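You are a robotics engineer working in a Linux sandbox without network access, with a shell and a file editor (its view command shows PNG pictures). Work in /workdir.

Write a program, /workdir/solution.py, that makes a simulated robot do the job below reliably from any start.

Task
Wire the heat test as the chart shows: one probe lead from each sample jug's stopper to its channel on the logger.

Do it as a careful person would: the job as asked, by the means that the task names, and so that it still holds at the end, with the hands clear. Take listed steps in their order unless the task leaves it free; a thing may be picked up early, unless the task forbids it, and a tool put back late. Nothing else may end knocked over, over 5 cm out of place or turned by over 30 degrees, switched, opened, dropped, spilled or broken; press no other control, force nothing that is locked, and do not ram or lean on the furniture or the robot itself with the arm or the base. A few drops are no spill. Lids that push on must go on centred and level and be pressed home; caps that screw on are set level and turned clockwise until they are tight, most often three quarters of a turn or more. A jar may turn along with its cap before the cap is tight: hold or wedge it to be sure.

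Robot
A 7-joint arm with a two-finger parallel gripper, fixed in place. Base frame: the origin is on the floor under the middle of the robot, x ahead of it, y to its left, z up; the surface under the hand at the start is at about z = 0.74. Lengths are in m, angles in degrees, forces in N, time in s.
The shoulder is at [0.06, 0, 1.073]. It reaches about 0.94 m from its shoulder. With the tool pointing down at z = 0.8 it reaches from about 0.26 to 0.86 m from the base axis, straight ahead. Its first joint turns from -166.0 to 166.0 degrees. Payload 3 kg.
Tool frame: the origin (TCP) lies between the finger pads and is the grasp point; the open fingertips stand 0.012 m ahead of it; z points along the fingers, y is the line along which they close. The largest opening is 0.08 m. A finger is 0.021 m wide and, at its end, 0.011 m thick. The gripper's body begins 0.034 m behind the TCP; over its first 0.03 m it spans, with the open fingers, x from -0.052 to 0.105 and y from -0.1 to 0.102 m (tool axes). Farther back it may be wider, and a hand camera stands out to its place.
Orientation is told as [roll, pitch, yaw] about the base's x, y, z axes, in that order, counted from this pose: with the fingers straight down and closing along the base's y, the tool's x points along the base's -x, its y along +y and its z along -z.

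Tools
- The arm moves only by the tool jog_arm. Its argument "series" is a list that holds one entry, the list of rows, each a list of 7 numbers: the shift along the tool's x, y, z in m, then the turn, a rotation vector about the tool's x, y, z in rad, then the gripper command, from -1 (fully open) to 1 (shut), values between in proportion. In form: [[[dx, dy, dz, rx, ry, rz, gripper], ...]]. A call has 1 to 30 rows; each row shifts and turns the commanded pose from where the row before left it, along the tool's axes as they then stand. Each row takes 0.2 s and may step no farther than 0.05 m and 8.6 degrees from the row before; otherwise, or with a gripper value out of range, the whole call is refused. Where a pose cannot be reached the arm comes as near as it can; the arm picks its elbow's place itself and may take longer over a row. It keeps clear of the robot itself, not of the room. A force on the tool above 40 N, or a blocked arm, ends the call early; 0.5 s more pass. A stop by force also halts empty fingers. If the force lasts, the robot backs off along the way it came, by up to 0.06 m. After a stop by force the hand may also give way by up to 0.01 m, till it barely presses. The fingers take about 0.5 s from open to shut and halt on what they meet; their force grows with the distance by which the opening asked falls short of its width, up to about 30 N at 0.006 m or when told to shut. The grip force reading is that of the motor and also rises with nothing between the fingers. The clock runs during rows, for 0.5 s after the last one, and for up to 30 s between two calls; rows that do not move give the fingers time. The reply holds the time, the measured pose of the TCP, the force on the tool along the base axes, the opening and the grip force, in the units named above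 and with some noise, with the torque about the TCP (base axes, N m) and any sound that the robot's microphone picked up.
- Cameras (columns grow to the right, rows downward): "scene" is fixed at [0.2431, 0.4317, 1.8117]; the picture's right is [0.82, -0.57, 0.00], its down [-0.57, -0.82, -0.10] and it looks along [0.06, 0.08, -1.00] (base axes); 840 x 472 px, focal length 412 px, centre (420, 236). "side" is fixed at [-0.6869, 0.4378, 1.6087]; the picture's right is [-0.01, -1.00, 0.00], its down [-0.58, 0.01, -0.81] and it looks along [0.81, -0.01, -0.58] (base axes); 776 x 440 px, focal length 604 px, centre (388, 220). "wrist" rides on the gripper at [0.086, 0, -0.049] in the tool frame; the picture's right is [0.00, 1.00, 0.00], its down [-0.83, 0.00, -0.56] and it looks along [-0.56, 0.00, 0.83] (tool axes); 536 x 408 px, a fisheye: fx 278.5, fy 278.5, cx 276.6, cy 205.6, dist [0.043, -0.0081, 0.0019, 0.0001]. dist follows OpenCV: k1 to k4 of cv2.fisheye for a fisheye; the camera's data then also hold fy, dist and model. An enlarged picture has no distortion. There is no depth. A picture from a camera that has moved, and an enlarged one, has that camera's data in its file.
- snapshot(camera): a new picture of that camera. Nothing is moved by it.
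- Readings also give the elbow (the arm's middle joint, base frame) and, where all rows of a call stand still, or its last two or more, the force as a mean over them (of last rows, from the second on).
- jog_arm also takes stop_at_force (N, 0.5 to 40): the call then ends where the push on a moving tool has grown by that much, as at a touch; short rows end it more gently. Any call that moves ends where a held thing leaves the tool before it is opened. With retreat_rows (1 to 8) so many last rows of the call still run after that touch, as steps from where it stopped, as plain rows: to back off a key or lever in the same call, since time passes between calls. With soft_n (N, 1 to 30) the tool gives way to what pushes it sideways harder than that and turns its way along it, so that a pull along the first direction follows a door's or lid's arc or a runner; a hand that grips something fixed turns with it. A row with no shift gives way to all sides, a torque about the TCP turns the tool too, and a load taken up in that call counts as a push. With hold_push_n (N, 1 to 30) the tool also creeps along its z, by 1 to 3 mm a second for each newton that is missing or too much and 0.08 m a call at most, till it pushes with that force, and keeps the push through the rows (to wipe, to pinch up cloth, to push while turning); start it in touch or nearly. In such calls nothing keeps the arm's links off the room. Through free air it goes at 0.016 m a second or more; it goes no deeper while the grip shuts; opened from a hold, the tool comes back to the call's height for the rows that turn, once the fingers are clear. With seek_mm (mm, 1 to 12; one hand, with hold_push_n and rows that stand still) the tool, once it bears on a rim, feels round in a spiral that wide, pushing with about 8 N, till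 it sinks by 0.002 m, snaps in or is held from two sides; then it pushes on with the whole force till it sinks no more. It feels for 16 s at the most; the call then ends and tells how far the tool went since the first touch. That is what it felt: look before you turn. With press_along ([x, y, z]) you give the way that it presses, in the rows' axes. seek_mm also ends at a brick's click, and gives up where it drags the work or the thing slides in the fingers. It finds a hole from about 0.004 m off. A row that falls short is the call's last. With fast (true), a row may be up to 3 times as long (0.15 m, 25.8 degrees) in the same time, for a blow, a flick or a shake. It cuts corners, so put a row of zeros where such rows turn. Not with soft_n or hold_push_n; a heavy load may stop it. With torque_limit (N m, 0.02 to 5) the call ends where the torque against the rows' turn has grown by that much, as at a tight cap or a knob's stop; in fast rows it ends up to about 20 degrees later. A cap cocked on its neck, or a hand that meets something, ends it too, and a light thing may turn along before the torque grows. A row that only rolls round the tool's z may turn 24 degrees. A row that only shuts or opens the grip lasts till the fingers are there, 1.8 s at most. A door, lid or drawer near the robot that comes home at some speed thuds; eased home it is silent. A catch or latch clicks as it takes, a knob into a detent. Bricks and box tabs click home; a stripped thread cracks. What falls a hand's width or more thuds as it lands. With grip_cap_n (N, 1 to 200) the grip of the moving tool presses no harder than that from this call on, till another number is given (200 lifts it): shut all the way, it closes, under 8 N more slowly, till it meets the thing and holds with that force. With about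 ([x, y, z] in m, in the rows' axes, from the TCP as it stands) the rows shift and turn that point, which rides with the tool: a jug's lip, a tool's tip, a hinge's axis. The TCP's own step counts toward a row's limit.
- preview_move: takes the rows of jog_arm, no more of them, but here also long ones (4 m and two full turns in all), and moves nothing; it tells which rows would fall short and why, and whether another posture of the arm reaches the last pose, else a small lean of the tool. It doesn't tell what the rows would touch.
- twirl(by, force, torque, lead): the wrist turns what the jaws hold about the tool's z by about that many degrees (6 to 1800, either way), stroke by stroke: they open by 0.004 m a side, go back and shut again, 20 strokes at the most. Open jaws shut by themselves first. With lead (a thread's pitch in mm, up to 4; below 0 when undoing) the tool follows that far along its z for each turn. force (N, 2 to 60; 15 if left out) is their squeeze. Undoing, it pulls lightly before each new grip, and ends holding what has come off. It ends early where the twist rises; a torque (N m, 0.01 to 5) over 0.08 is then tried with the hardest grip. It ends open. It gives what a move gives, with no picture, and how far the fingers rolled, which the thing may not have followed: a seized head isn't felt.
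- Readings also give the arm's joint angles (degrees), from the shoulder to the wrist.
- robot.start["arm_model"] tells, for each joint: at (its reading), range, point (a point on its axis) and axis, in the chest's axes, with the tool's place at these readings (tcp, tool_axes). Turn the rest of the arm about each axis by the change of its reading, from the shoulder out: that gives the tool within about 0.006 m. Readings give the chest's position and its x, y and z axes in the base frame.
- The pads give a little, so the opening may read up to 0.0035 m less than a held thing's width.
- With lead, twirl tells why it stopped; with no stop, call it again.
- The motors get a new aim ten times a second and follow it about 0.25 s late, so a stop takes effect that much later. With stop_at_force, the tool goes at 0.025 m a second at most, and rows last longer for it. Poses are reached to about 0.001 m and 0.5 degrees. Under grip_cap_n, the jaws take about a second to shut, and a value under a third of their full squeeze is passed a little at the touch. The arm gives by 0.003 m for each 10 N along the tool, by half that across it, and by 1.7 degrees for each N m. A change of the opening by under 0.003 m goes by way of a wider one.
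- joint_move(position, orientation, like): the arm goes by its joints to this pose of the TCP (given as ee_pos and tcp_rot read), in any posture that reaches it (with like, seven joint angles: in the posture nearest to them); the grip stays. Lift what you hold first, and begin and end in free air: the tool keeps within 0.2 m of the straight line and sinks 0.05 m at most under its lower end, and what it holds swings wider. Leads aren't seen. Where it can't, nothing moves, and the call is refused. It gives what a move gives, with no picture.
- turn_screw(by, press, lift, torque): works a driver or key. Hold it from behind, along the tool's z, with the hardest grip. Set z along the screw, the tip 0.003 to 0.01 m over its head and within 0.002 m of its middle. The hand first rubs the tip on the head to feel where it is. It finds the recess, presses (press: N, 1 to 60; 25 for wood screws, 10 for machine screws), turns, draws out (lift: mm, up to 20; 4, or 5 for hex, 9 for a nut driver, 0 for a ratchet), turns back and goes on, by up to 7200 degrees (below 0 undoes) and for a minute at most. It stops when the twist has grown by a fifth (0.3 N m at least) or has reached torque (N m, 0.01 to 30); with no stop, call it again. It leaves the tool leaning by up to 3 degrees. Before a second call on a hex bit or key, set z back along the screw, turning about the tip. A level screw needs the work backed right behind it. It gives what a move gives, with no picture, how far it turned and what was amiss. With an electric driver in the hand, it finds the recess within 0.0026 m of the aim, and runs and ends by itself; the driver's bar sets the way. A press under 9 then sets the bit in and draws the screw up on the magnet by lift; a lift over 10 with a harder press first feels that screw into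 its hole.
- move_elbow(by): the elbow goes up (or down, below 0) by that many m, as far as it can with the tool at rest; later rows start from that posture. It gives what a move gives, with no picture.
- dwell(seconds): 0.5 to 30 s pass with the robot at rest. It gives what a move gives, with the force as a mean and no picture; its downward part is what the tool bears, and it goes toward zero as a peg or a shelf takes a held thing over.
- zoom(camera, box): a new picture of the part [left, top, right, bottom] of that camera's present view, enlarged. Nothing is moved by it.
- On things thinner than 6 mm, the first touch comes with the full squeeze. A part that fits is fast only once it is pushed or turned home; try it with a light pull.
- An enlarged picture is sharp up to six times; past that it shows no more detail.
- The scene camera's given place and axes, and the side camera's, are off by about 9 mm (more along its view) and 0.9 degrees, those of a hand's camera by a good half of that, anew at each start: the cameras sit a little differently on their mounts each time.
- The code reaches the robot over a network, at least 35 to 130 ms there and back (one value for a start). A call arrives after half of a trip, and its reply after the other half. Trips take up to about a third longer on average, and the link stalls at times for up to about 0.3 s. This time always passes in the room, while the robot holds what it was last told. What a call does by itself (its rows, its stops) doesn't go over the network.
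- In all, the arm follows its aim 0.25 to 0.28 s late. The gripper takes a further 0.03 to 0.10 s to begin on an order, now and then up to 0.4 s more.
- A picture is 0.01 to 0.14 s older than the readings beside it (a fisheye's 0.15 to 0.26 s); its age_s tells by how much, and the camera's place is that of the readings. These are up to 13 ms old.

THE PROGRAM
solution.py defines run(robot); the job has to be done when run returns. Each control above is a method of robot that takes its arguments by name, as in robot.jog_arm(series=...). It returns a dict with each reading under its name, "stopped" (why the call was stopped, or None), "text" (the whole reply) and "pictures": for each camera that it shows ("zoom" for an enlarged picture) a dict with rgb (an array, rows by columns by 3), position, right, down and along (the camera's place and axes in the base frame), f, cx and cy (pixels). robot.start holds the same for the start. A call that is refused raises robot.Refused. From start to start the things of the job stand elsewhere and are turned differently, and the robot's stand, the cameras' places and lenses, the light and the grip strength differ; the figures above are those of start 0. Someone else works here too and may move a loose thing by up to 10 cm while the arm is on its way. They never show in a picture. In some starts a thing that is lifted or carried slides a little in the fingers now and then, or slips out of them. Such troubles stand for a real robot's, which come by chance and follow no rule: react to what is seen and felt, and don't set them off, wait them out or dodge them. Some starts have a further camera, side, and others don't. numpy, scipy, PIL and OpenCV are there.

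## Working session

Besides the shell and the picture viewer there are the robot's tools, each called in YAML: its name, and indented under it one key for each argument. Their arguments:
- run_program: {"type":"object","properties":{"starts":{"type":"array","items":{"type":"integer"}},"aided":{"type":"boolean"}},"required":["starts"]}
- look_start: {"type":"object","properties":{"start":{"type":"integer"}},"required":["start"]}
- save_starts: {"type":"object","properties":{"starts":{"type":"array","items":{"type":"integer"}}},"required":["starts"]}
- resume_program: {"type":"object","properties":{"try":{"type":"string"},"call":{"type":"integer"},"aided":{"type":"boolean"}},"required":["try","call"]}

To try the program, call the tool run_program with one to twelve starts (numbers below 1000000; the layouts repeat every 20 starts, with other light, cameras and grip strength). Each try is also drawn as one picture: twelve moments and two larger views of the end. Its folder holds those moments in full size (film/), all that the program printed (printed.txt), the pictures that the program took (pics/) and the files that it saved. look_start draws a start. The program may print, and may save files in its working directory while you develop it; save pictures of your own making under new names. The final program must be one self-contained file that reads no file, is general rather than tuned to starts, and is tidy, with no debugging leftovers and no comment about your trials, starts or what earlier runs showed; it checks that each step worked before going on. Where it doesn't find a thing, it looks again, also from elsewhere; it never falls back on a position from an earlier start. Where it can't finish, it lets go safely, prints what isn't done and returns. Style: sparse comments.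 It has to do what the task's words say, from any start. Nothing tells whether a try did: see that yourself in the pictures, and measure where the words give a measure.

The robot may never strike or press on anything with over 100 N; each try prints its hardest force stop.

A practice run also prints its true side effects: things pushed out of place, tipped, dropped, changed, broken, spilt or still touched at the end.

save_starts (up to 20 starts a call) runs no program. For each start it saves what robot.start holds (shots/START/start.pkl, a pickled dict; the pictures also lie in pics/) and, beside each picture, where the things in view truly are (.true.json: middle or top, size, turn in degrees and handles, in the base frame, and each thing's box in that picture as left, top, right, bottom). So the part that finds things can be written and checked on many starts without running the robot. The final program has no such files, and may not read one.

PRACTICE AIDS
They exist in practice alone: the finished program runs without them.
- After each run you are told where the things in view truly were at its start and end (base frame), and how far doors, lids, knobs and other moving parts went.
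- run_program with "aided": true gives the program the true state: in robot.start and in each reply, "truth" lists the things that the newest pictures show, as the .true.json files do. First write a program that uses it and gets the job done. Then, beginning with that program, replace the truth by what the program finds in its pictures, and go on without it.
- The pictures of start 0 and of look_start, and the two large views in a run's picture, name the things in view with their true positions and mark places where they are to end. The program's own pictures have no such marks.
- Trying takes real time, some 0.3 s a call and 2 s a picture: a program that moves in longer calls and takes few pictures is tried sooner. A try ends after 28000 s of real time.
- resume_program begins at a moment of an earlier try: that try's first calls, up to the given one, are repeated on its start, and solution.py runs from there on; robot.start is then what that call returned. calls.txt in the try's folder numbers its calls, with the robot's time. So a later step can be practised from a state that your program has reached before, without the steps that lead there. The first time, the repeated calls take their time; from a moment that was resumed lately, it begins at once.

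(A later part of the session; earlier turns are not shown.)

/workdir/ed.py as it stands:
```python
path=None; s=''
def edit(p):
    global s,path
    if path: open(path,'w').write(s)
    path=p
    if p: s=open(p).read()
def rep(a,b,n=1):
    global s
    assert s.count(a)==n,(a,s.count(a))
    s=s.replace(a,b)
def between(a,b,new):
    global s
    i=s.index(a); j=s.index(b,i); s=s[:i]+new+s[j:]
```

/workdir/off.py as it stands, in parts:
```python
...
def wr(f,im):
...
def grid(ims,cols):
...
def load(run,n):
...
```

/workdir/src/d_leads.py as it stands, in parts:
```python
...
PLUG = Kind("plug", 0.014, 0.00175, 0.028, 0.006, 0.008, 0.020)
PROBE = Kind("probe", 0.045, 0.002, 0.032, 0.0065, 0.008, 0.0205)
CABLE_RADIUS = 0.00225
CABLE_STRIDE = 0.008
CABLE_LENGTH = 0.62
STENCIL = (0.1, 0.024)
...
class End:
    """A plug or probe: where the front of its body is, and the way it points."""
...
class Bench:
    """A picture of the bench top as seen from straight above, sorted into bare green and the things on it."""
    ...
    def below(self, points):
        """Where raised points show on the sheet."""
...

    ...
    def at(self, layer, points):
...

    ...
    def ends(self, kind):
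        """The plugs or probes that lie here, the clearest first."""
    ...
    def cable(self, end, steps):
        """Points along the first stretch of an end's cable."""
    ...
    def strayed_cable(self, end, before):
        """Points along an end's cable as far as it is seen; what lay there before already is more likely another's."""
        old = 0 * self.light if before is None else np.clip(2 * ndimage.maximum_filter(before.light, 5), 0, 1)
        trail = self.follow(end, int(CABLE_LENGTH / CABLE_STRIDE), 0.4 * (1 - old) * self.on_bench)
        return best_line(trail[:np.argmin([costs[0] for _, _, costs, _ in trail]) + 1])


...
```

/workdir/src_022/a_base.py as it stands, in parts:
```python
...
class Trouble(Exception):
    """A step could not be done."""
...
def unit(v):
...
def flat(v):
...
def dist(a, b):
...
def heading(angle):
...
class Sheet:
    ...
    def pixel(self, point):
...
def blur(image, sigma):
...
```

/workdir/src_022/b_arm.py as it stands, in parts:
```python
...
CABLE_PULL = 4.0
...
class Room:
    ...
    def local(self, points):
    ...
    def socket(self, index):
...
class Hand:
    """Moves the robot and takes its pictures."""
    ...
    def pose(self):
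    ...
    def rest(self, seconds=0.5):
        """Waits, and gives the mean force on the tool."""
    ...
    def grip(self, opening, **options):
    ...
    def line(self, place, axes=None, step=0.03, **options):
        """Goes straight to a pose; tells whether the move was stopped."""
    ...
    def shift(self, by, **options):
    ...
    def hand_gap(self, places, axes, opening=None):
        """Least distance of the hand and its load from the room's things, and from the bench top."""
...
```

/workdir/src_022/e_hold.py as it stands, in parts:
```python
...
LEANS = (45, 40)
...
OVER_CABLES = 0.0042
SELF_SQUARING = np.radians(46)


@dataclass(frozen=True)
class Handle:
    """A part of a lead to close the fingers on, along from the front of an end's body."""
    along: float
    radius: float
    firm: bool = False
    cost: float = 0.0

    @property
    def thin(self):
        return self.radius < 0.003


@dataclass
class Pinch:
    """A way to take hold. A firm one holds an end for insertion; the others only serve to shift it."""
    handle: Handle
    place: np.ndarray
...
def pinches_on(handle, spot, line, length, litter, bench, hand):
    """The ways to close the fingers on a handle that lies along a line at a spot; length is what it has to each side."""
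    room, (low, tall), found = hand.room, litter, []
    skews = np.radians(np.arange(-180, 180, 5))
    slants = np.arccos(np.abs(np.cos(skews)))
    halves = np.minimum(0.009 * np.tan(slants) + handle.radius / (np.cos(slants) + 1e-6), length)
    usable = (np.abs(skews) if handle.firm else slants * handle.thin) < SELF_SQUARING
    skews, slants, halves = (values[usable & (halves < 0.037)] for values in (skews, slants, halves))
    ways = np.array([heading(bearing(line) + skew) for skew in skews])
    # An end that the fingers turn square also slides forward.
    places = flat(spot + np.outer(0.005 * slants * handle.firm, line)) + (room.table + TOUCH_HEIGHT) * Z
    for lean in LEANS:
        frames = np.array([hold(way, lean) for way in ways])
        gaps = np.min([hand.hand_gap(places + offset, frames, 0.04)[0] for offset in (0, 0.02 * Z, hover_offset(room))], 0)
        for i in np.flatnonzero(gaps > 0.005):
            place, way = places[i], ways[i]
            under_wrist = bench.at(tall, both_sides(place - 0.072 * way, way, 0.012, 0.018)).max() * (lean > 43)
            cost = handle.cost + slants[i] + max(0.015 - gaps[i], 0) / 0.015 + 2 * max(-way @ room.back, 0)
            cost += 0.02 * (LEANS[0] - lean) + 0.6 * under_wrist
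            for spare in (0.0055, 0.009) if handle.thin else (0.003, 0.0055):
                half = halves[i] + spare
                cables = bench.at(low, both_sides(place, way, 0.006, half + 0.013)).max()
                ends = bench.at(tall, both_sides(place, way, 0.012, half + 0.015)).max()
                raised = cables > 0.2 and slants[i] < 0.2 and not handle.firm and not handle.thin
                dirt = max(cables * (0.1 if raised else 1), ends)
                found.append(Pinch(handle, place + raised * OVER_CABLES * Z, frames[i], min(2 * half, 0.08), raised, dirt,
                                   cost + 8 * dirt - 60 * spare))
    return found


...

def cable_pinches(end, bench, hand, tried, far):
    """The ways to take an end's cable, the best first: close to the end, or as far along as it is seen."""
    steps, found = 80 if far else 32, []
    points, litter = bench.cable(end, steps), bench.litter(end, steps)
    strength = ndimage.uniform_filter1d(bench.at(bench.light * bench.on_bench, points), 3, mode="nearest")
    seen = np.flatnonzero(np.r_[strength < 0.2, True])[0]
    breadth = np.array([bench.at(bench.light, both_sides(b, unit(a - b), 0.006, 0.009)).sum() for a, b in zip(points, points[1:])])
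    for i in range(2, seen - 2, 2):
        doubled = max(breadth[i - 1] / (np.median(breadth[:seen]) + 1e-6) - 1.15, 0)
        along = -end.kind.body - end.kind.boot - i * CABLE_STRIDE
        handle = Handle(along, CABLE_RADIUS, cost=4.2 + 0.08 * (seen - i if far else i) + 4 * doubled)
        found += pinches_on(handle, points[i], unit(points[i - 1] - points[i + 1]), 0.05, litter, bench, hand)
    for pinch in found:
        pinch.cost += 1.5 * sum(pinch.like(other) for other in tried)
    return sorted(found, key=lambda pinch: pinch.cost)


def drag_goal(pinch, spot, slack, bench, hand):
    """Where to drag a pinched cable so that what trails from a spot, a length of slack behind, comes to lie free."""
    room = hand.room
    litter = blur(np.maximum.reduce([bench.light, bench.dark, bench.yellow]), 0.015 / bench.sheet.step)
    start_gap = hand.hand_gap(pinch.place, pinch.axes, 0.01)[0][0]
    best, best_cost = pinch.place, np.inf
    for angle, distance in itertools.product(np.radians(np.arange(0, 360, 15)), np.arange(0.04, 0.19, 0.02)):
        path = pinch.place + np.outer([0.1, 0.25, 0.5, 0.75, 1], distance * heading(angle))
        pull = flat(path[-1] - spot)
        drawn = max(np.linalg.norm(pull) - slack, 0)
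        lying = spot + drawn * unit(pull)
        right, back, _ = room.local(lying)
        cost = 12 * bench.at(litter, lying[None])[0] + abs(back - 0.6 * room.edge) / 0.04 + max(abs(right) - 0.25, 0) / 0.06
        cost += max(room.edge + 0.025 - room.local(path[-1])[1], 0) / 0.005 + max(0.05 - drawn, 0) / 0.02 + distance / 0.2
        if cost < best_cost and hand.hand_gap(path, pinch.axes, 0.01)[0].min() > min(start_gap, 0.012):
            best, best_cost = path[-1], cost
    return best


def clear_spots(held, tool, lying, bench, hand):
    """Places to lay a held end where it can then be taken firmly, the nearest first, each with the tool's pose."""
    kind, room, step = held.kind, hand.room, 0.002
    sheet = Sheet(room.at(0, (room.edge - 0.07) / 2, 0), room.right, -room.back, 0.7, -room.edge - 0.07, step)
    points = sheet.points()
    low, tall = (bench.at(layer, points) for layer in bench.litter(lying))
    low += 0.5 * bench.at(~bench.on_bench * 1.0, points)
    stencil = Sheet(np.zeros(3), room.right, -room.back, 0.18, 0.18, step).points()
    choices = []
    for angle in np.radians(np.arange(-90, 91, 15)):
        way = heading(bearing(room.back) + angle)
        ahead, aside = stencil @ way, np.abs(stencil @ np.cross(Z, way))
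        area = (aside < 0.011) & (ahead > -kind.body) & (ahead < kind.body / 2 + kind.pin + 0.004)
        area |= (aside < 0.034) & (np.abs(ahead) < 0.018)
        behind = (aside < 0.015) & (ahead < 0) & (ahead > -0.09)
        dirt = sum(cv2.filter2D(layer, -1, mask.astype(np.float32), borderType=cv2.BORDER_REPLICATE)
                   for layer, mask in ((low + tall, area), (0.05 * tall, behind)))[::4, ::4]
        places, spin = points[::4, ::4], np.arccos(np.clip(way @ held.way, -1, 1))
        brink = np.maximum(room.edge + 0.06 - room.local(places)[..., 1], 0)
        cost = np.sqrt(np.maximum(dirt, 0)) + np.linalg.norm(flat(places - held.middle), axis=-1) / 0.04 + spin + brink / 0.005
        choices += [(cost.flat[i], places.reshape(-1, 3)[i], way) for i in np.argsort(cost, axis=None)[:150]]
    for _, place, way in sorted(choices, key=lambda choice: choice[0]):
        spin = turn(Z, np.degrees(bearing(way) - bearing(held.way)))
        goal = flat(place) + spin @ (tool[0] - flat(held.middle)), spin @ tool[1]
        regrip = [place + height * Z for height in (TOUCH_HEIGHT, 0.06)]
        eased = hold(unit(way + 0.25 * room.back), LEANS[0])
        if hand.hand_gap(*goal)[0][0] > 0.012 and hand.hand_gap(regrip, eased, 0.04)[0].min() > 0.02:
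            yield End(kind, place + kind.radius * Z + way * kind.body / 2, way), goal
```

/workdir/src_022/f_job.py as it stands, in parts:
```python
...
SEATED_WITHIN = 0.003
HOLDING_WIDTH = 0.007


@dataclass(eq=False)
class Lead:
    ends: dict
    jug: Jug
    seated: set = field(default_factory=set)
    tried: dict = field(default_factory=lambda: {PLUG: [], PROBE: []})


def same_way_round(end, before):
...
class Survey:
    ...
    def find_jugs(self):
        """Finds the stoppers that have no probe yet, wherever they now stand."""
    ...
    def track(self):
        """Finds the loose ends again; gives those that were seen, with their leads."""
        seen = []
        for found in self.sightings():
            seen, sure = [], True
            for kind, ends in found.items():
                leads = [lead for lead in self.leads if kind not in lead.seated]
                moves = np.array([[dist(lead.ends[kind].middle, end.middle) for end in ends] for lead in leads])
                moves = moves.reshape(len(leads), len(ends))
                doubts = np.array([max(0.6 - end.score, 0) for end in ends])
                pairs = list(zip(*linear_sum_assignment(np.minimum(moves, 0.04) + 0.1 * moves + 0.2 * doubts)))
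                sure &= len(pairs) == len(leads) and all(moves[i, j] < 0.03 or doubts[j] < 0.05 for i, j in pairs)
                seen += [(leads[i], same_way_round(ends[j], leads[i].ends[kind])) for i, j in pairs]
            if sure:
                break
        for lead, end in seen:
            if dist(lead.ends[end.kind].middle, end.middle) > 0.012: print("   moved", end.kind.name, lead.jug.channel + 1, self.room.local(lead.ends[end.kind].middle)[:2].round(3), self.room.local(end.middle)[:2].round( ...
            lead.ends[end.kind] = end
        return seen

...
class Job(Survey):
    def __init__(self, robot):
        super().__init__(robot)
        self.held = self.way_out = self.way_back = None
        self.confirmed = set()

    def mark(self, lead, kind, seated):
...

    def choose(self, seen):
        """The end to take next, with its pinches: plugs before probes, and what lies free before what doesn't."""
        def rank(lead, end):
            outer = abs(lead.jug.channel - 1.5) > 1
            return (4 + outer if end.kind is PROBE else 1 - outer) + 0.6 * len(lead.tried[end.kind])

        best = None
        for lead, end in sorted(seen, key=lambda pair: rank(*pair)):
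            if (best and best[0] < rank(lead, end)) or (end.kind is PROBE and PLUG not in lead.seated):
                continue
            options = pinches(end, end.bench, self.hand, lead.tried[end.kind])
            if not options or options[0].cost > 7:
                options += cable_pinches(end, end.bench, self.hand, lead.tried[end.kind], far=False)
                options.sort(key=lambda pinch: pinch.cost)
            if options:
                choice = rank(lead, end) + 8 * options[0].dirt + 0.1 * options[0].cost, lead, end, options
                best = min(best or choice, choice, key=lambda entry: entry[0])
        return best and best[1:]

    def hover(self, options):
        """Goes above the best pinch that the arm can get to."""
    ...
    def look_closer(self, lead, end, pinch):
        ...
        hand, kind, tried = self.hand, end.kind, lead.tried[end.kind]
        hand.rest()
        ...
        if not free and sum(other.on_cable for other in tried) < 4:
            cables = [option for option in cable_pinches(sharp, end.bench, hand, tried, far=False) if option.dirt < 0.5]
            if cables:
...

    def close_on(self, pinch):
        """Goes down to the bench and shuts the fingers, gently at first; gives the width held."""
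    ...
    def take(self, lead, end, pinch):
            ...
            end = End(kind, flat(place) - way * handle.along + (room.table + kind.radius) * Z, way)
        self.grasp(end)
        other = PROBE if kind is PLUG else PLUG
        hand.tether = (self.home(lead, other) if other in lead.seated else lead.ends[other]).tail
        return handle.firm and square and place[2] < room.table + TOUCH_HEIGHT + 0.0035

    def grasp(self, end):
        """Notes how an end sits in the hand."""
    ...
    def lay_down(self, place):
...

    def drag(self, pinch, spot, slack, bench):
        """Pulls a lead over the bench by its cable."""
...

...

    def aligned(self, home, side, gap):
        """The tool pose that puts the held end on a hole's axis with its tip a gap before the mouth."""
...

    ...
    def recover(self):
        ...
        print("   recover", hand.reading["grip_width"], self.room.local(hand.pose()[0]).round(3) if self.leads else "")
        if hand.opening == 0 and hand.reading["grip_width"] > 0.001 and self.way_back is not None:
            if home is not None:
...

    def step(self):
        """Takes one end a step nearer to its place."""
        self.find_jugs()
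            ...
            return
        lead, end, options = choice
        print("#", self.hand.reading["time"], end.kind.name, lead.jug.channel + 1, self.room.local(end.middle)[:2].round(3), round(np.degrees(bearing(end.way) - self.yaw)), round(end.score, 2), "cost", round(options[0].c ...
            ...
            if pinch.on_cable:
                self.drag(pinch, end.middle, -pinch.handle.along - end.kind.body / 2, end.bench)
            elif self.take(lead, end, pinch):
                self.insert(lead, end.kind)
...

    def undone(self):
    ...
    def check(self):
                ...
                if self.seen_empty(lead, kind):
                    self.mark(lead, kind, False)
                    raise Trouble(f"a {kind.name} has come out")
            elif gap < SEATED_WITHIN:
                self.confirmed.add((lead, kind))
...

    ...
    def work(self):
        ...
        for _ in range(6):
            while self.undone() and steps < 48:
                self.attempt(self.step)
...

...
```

View /workdir/v/a.png

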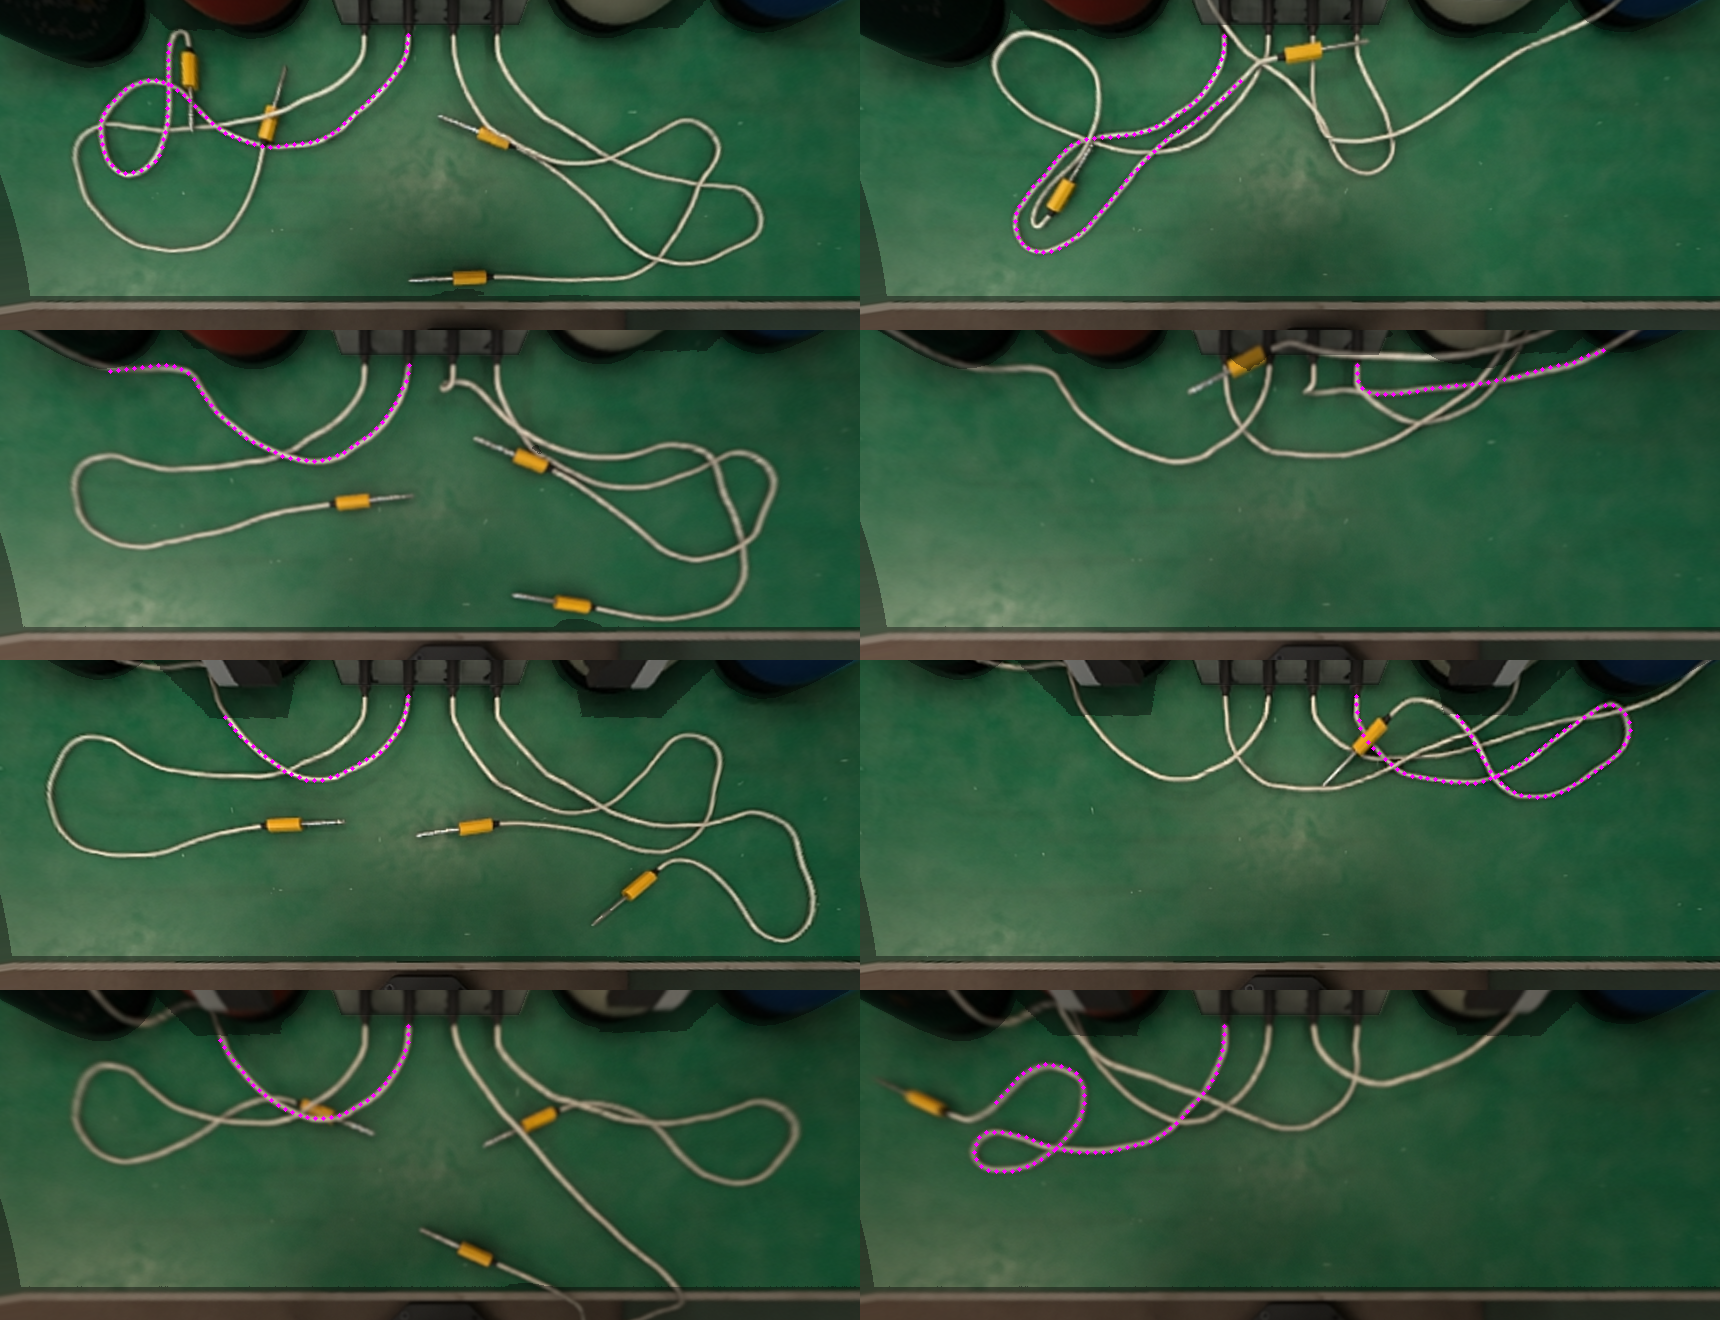

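```bash
cd /workdir; python - <<'E'
from ed import *
edit('src/d_leads.py')
rep("CABLE_LENGTH = 0.62","CABLE_LENGTH = 0.64")
rep("old = 0 * self.light if before is None else np.clip(2 * ndimage.maximum_filter(before.light, 5), 0, 1)",
    "old = 0 if before is None else np.clip(2 * ndimage.maximum_filter(before.light, 5), 0, 1)")
edit('src/e_hold.py')
between('def cable_pinches(','    breadth =','''def cable_pinches(end, points, bench, hand, tried, far=False):
    """The ways to take the cable that runs from an end through some points, the best first: near the end or far from it."""
    litter, found = bench.litter(end, points), []
    strength = ndimage.uniform_filter1d(bench.at(bench.light * bench.on_bench, points), 3, mode="nearest")
    seen = len(points) if far else np.flatnonzero(np.r_[strength < 0.2, True])[0]
''')
rep("    for i in range(2, seen - 2, 2):","    for i in range(max(seen - 36, 10) if far else 2, seen - 2, 2):")
rep("cost=4.2 + 0.08 * (seen - i if far else i) + 4 * doubled)","cost=4.2 + 0.08 * (abs(seen - 7 - i) if far else i) + 4 * doubled + 3 * (strength[i] < 0.3))")
between('def drag_goal(','def clear_spots','''def drag_goal(pinch, spot, slack, bench, hand, anchor=None):
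    """Where to drag a pinched cable so that what trails from a spot, a length of slack behind, comes to lie free.

    With an anchor, where the lead's other end is to stay, the drag may be as long as the cable allows.
    """
    room = hand.room
    litter = blur(np.maximum.reduce([bench.light, bench.dark, bench.yellow]), 0.015 / bench.sheet.step)
    start_gap = hand.hand_gap(pinch.place, pinch.axes, 0.01)[0][0]
    best, best_cost = pinch.place, np.inf
    distances = np.arange(0.04, 0.19 if anchor is None else 0.29, 0.02)
    for angle, distance in itertools.product(np.radians(np.arange(0, 360, 15)), distances):
        path = pinch.place + np.outer([0.1, 0.25, 0.5, 0.75, 1], distance * heading(angle))
        pull, from_edge = flat(path[-1] - spot), room.local(path[-1])[1] - room.edge
        drawn = np.linalg.norm(pull) - slack
        lying = spot + max(drawn, 0) * unit(pull)
        right, back, _ = room.local(lying)
        cost = 12 * bench.at(litter, lying[None])[0] + abs(back - 0.6 * room.edge) / 0.04 + max(abs(right) - 0.25, 0) / 0.06
        cost += max(0.025 - from_edge, 0) / 0.005 + np.clip(0.05 - drawn, 0, 0.05) / 0.02 + distance / 0.2
        if anchor is not None:
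            taut = dist(path[-1], anchor) + slack + 0.02 - CABLE_LENGTH
            cost += max(-drawn, 0) / 0.04 + max(taut, 0) / 0.002 + from_edge / 0.06
        if cost < best_cost and hand.hand_gap(path, pinch.axes, 0.01)[0].min() > min(start_gap, 0.012):
            best, best_cost = path[-1], cost
    return best


''')
edit('src/f_job.py')
rep('''class Lead:
    ends: dict
    jug: Jug
    seated: set = field(default_factory=set)
''','''class Lead:
    """astray holds the ends that have fallen, each with the bench as it looked before."""
    ends: dict
    jug: Jug
    seated: set = field(default_factory=set)
    astray: dict = field(default_factory=dict)
''')
rep('''                moves = np.array([[dist(lead.ends[kind].middle, end.middle) for end in ends] for lead in leads])
                moves = moves.reshape(len(leads), len(ends))
''','''                moves = np.array([[0.25 if kind in lead.astray else dist(lead.ends[kind].middle, end.middle)
                                   for end in ends] for lead in leads]).reshape(len(leads), len(ends))
''')
rep("self.held = self.way_out = self.way_back = None\n        self.confirmed","self.held = self.taken = self.way_out = self.way_back = None\n        self.confirmed")
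rep("        self.held = self.way_out = self.way_back = None\n        hand.load","        self.held = self.taken = self.way_out = self.way_back = None\n        hand.load")
rep('''                options += cable_pinches(end, end.bench, self.hand, lead.tried[end.kind], far=False)
                options.sort(key=lambda pinch: pinch.cost)
''','''                options = sorted(options + self.by_cable(lead, end), key=lambda pinch: pinch.cost)
''')
rep('''    def choose(self, seen):''','''    def by_cable(self, lead, end):
        """The ways to take a lead by its cable, near an end that is seen."""
        bench, before = end.bench, lead.astray.get(end.kind)
        points = bench.cable(end, 32) if before is None else bench.strayed_cable(end, before)[:32]
        return cable_pinches(end, points, bench, self.hand, lead.tried[end.kind])

    def choose(self, seen):''')
rep("[option for option in cable_pinches(sharp, end.bench, hand, tried, far=False) if option.dirt < 0.5]","[option for option in self.by_cable(lead, sharp) if option.dirt < 0.5]")
rep('''        self.grasp(end)
        other = PROBE if kind is PLUG else PLUG
        hand.tether''','''        self.grasp(end)
        self.taken = lead
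        lead.astray.pop(kind, None)
        other = PROBE if kind is PLUG else PLUG
        hand.tether''')
between('    def drag(self','    def aligned(','''    def drag(self, pinch, goal, lift):
        """Pulls a lead over the bench by its cable."""
        hand = self.hand
        print("   drag", self.room.local(pinch.place)[:2].round(3), self.room.local(goal)[:2].round(3))
        self.close_on(pinch)
        hand.shift(lift * Z)
        hand.line(goal + lift * Z, step=0.005, stop_at_force=CABLE_PULL)
        self.lay_down(flat(hand.pose()[0]) + goal[2] * Z)

    def fetch(self, lead, kind):
        """Draws an end that can't be seen or reached towards the open bench, following the cable from its other end."""
        bench, other = self.bench, PROBE if kind is PLUG else PLUG
        if other is PROBE and other in lead.seated:
            raise Trouble("a plug can't be found")
        end = lead.ends[other]
        if other in lead.seated:
            home = self.home(lead, other)
            end = End(other, bench.below(home.tail) + home.front - home.tail, home.way)
        points = bench.strayed_cable(end, lead.astray.get(kind))
        options = cable_pinches(end, points, bench, self.hand, lead.tried[kind], far=True)
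        print("#", self.hand.reading["time"], "FETCH", kind.name, lead.jug.channel + 1, len(points), self.room.local(points[-1])[:2].round(3), len(options))
        pinch = self.hover(options)
        lead.tried[kind].append(pinch)
        slack = CABLE_LENGTH + pinch.handle.along + other.body + other.boot
        self.drag(pinch, drag_goal(pinch, points[-1], slack, bench, self.hand, end.tail), 0.02)

''')
rep('''        if hand.opening == 0 and hand.reading["grip_width"] > 0.001 and self.way_back''','''        if self.taken and hand.reading["grip_width"] < HOLDING_WIDTH:
            self.taken.astray[self.held.kind] = self.bench
        if hand.opening == 0 and hand.reading["grip_width"] > 0.001 and self.way_back''')
between('''        """Takes one end a step nearer to its place."""''','''        lead, end, options = choice''','''        """Takes one end a step nearer to its place; one that has fallen comes first, lest it be taken for another."""
        self.find_jugs()
        seen = self.track()
        strays = [(lead, kind) for lead, kind in self.undone() if kind in lead.astray and len(lead.tried[kind]) < 12]
        if strays:
            seen = [(lead, end) for lead, end in seen if (lead, end.kind) == strays[0] and end.score > 0.5]
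        choice = self.choose(seen)
        if choice is None or (strays and choice[2][0].on_cable and len(choice[0].tried[strays[0][1]]) % 3 == 0):
            self.fetch(*(strays or self.undone())[0])
            return
''')
rep('''                self.drag(pinch, end.middle, -pinch.handle.along - end.kind.body / 2, end.bench)
''','''                slack = -pinch.handle.along - end.kind.body / 2
                self.drag(pinch, drag_goal(pinch, end.middle, slack, end.bench, self.hand), 0.008)
''')
rep('''                    self.mark(lead, kind, False)
''','''                    self.mark(lead, kind, False)
                    lead.astray[kind] = self.bench
''')
edit(None)
E
sed -n '/def step/,/def undone/p' src/f_job.py | grep -v 'print("'
```

```text
    def step(self):
        """Takes one end a step nearer to its place; one that has fallen comes first, lest it be taken for another."""
        self.find_jugs()
        seen = self.track()
        strays = [(lead, kind) for lead, kind in self.undone() if kind in lead.astray and len(lead.tried[kind]) < 12]
        if strays:
            seen = [(lead, end) for lead, end in seen if (lead, end.kind) == strays[0] and end.score > 0.5]
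        choice = self.choose(seen)
        if choice is None or (strays and choice[2][0].on_cable and len(choice[0].tried[strays[0][1]]) % 3 == 0):
            self.fetch(*(strays or self.undone())[0])
            return
        lead, end, options = choice
        pinch = options[0]
        try:
            pinch = self.hover(options)
            if not pinch.on_cable:
                pinch = self.look_closer(lead, end, pinch)
                end = lead.ends[end.kind]
            if pinch.on_cable:
                slack = -pinch.handle.along - end.kind.body / 2
                self.drag(pinch, drag_goal(pinch, end.middle, slack, end.bench, self.hand), 0.008)
            elif self.take(lead, end, pinch):
                self.insert(lead, end.kind)
            else:
                self.shift_end(lead)
        finally:
            lead.tried[end.kind].append(pinch)

    def undone(self):
```

```bash
cd /workdir; python - <<'E'
from ed import *
edit('src/f_job.py')
rep('''    astray: dict = field(default_factory=dict)
''','''    astray: dict = field(default_factory=dict)
    searches: int = 0
''')
between('''        """Takes one end a step nearer to its place; one that''','''        lead, end, options = choice''','''        """Takes one end a step nearer to its place; one that has fallen comes first, lest it be taken for another."""
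        self.find_jugs()
        seen = self.track()
        strays = [(lead, kind) for lead, kind in self.undone() if kind in lead.astray and lead.searches < 10]
        lead, kind = (strays or self.undone())[0]
        if strays:
            lead.searches += 1
            seen = [(owner, end) for owner, end in seen if owner is lead and end.kind is kind and end.score > 0.5]
        choice = self.choose(seen)
        if choice is None or (strays and lead.searches % 3 == 0 and choice[2][0].on_cable):
            self.fetch(lead, kind)
        else:
            self.handle(*choice)

    def handle(self, lead, end, options):
        """Puts an end in if it can be taken firmly, or else brings it to lie better."""
''')
rep("        lead, end, options = choice\n","")
edit(None)
E
cat > fault_tail.py <<'E'


def _fumble(hand):
    print("   FUMBLE at", hand.room.local(hand.pose()[0]).round(3))
    hand.grip(0.024); hand.rest(1.0); hand.grip(0.0)

_carry, _tow, _state = Job.carry, Hand.tow, {'height': 9, 'plan': None}
def carry(self, lead, kind):
    if _state['plan'] is None:
        rng = np.random.default_rng(int(abs(self.room.logger[0]) * 1e5))
        _state['plan'] = {int(rng.integers(0, 3)): rng.choice([9, 9, 0.3, 0.2]), 3: rng.choice([9, 0.32, 0.25, 0.15])}
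    wired = sum(l.jug.wired for l in self.leads)
    height = _state['plan'].pop(wired, None) if kind is PROBE else None
    _state['height'] = height or 9
    side = _carry(self, lead, kind)
    if height:
        _fumble(self.hand)
    return side
def tow(self, place, axes, q):
    if self.pose()[0][2] > self.room.table + _state['height']:
        _state['height'] = 9
        _fumble(self)
    return _tow(self, place, axes, q)
Job.carry, Hand.tow = carry, tow
E
cat > t18.py <<'E'
from off import *
cases=[('023_start0',37,42,1),('023_start0',64,68,0),('023_start2',37,45,1),('023_start2',81,92,3),('023_start6',37,45,1),('023_start6',71,82,3),('023_start12',43,48,1),('023_start12',103,111,0)]
ims=[]
for run,a,b,ch in cases:
    A,B=load(run,a),load(run,b); room=B['room']; room.plugged={0,1,2,3}
    hand=Hand.__new__(Hand); hand.room=room; hand.load=np.zeros((0,3)); hand.opening=0.08
    mk=lambda d:Bench(d['view'],room,room.at(0,-0.12,0),1.2,0.46,0.001)
    be,af=mk(A),mk(B)
    home=End(PLUG,room.socket(ch),room.back)
    end=End(PLUG,af.below(home.tail)+home.front-home.tail,home.way)
    t=time.time(); pts=af.strayed_cable(end,be); o=cable_pinches(end,pts,af,hand,[],far=True); p=o[0]
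    goal=drag_goal(p,pts[-1],CABLE_LENGTH+p.handle.along+0.036,af,hand,end.tail)
    print(run,b,len(pts),round(p.cost,1),p.dirt,round(p.handle.along,3),round(time.time()-t,1))
    im=af.colours.copy()*(0.6+0.4*af.on_bench[...,None]); px=lambda q:tuple(np.rint(af.sheet.pixel(q)).astype(int))
    for q in pts: cv2.circle(im,px(q),1,(255,0,255),-1)
    cv2.arrowedLine(im,px(p.place),px(goal),(255,255,0),2); cv2.line(im,px(p.place),px(p.place-0.04*p.way),(0,255,255),2)
    ims.append(im[90:420,170:1030])
wr('v/a.png',cv2.resize(grid(ims,2),None,fx=0.7,fy=0.7,interpolation=cv2.INTER_AREA))
E
python t18.py
```

```text
023_start0 42 80 4.4 0.0 -0.548 2.4
023_start0 68 80 4.9 0.0 -0.5 3.7
023_start2 45 49 4.7 0.0 -0.284 2.4Traceback (most recent call last):
  File "/workdir/t18.py", line 11, in <module>
    t=time.time(); pts=af.strayed_cable(end,be); o=cable_pinches(end,pts,af,hand,[],far=True); p=o[0]
                                                                                                 ~^^^
IndexError: list index out of range
```

View /workdir/v/a.png

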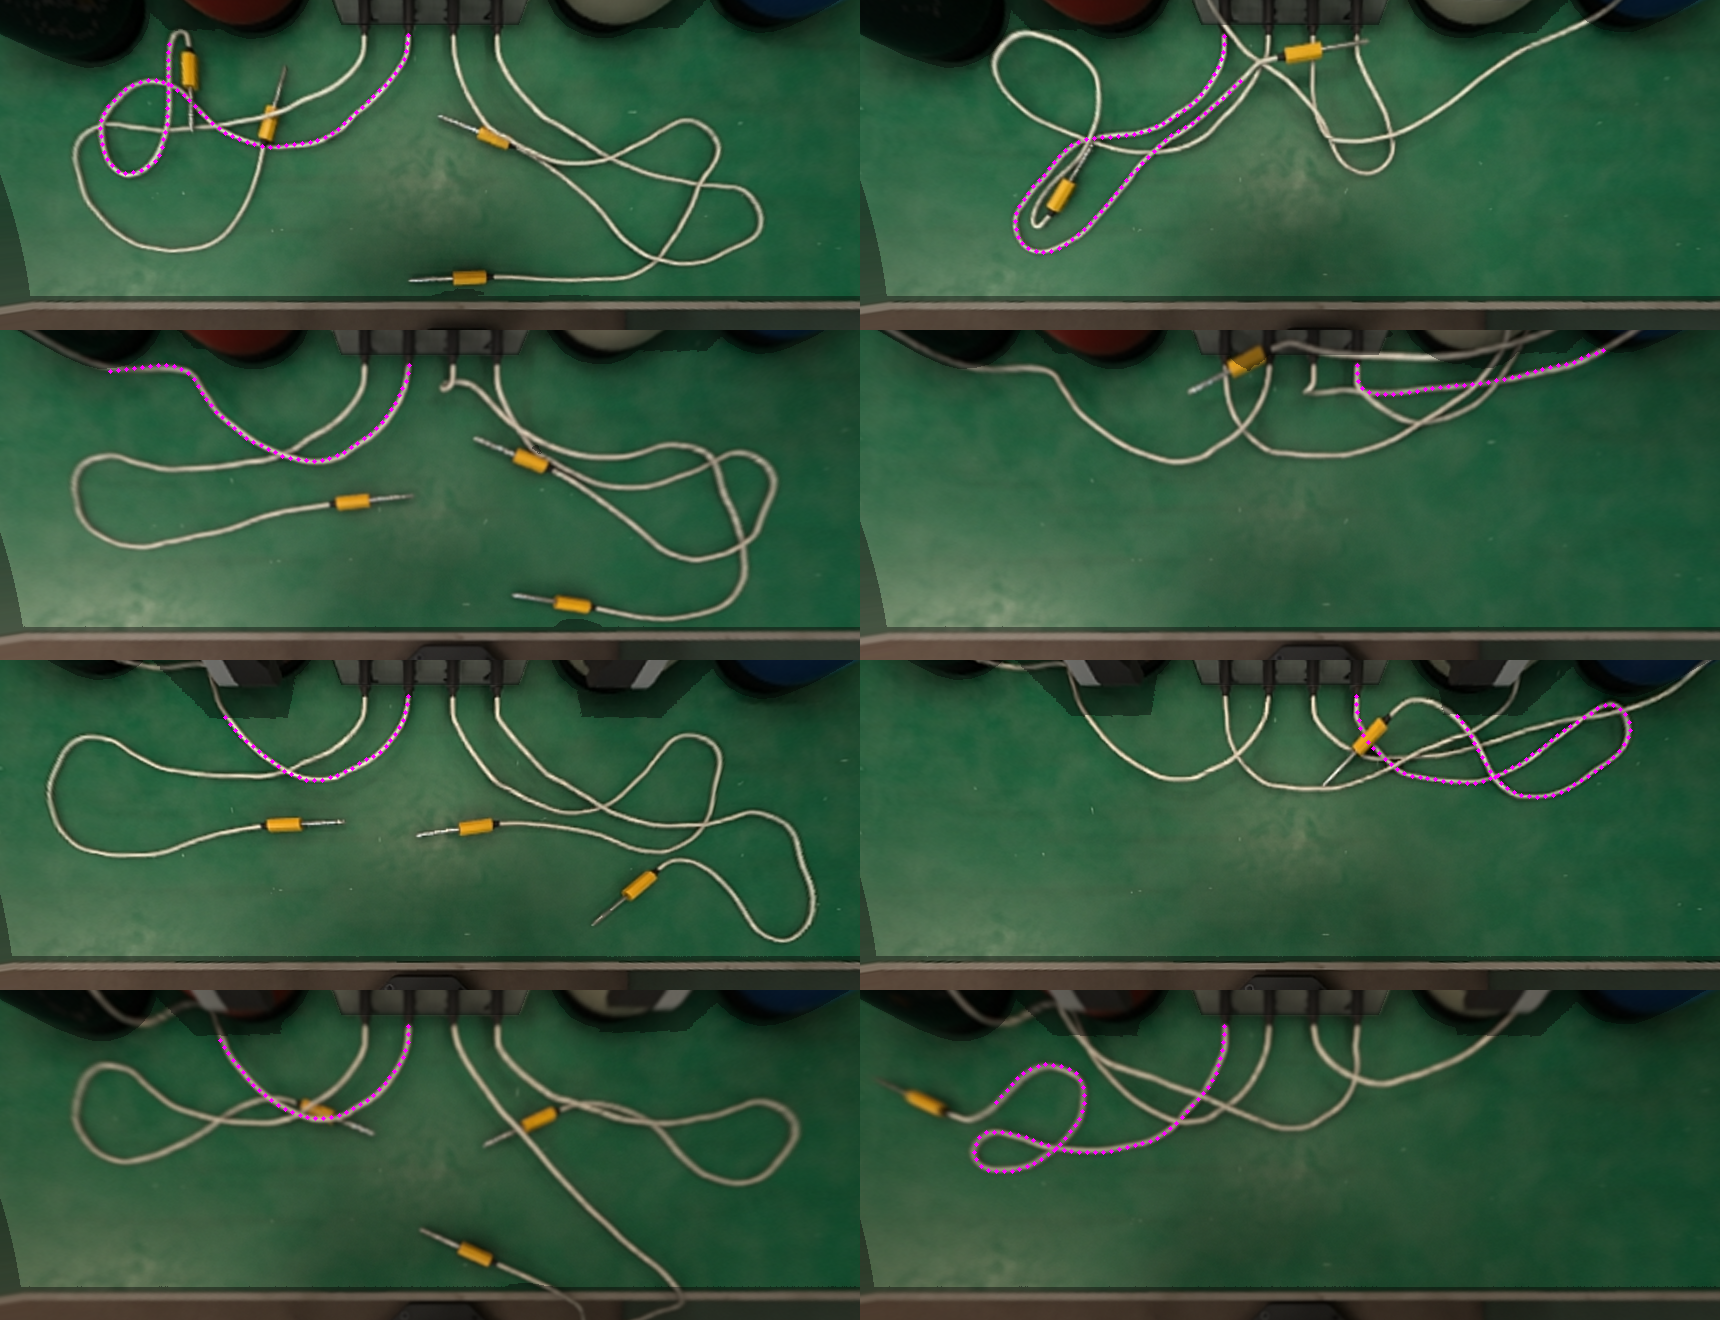

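```bash
cd /workdir; python - <<'E'
from ed import *
edit('src/e_hold.py')
rep('''    usable = (np.abs(skews) if handle.firm else slants * handle.thin) < SELF_SQUARING
''','''    usable = (np.abs(skews) if handle.firm else slants * handle.thin) < (CABLE_SLANT if handle.limp else SELF_SQUARING)
''')
rep('''SELF_SQUARING = np.radians(46)
''','''SELF_SQUARING = np.radians(46)
CABLE_SLANT = np.radians(66)
''')
rep('''        return self.radius < 0.003

''','''        return self.radius < 0.003

    @property
    def limp(self):
        return self.radius == CABLE_RADIUS

''')
rep('''    @property
    def on_cable(self):
        return self.handle.radius == CABLE_RADIUS

''','')
rep('''            cost += 0.02 * (LEANS[0] - lean) + 0.6 * under_wrist
''','''            cost += 0.02 * (LEANS[0] - lean) + 0.6 * under_wrist + 2 * (handle.limp and slants[i] > SELF_SQUARING)
''')
edit('src/f_job.py')
import ed
ed.s=ed.s.replace('.on_cable','.handle.limp')
edit(None)
E
sed -i 's/far=True); p=o\[0\]/far=True)\n    if not o: print(run,b,"none"); continue\n    p=o[0]/' t18.py; python t18.py
```

```text
023_start0 42 80 4.4 0.0 -0.548 2.6
023_start0 68 80 4.9 0.0 -0.5 3.8
023_start2 45 49 4.7 0.0 -0.284 2.8
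023_start2 92 none
023_start6 45 32 4.3 0.0 -0.26 2.5
023_start6 82 76 3.7 0.0 -0.58 3.2
023_start12 48 35 4.1 0.0 -0.26 2.4
023_start12 111 80 4.1 0.0 -0.644 3.6
```

View /workdir/v/a.png

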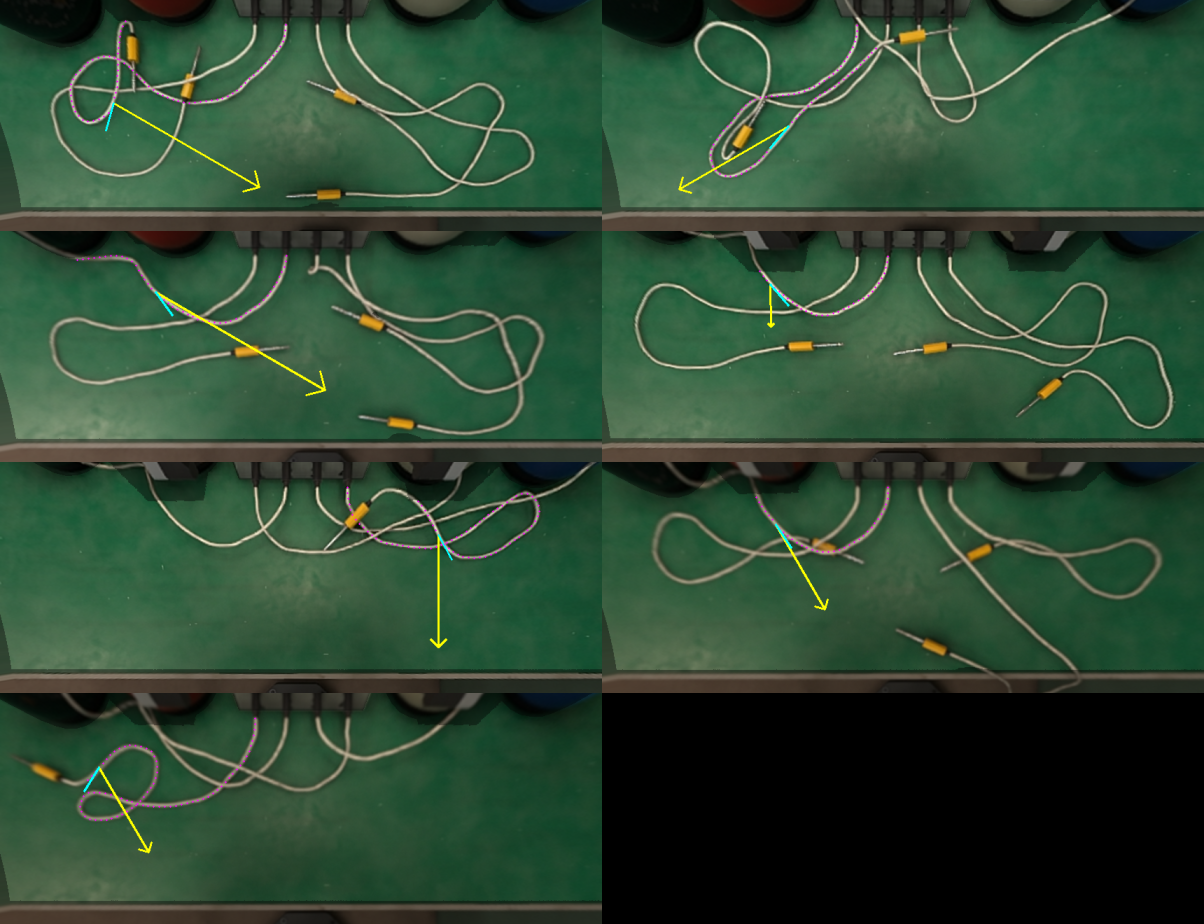

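```bash
cd /workdir; python - <<'E'
from ed import *
edit('src/e_hold.py')
rep("> min(start_gap, 0.012):","> min(start_gap - 0.002, 0.012):")
edit('src/f_job.py')
rep("steps < 48","steps < MOST_STEPS")
rep("HOLDING_WIDTH = 0.007\n","HOLDING_WIDTH = 0.007\nMOST_STEPS = 48\n")
edit(None)
E
echo "MOST_STEPS = 28" >> fault_tail.py; cat src/[a-y]_*.py dev_tail.py fault_tail.py > solution.py; python -c "import solution"; timeout 560 python mock.py 3 1 2>&1 | tail -4 | cut -c1-200;  cat src/[a-y]_*.py dev_tail.py fault_tail.py > solution.py
```

```text
{'#': 26, 'refit': 17, 'skew': 17, 'pinch': 10, 'down': 20, 'closed': 20, 'tow': 109, 'laid at': 5, 'moved plug': 6, 'drag': 5, "Not yet: the arm can't get at the lead.": 6, 'recover': 8, 'pinch firm'
```

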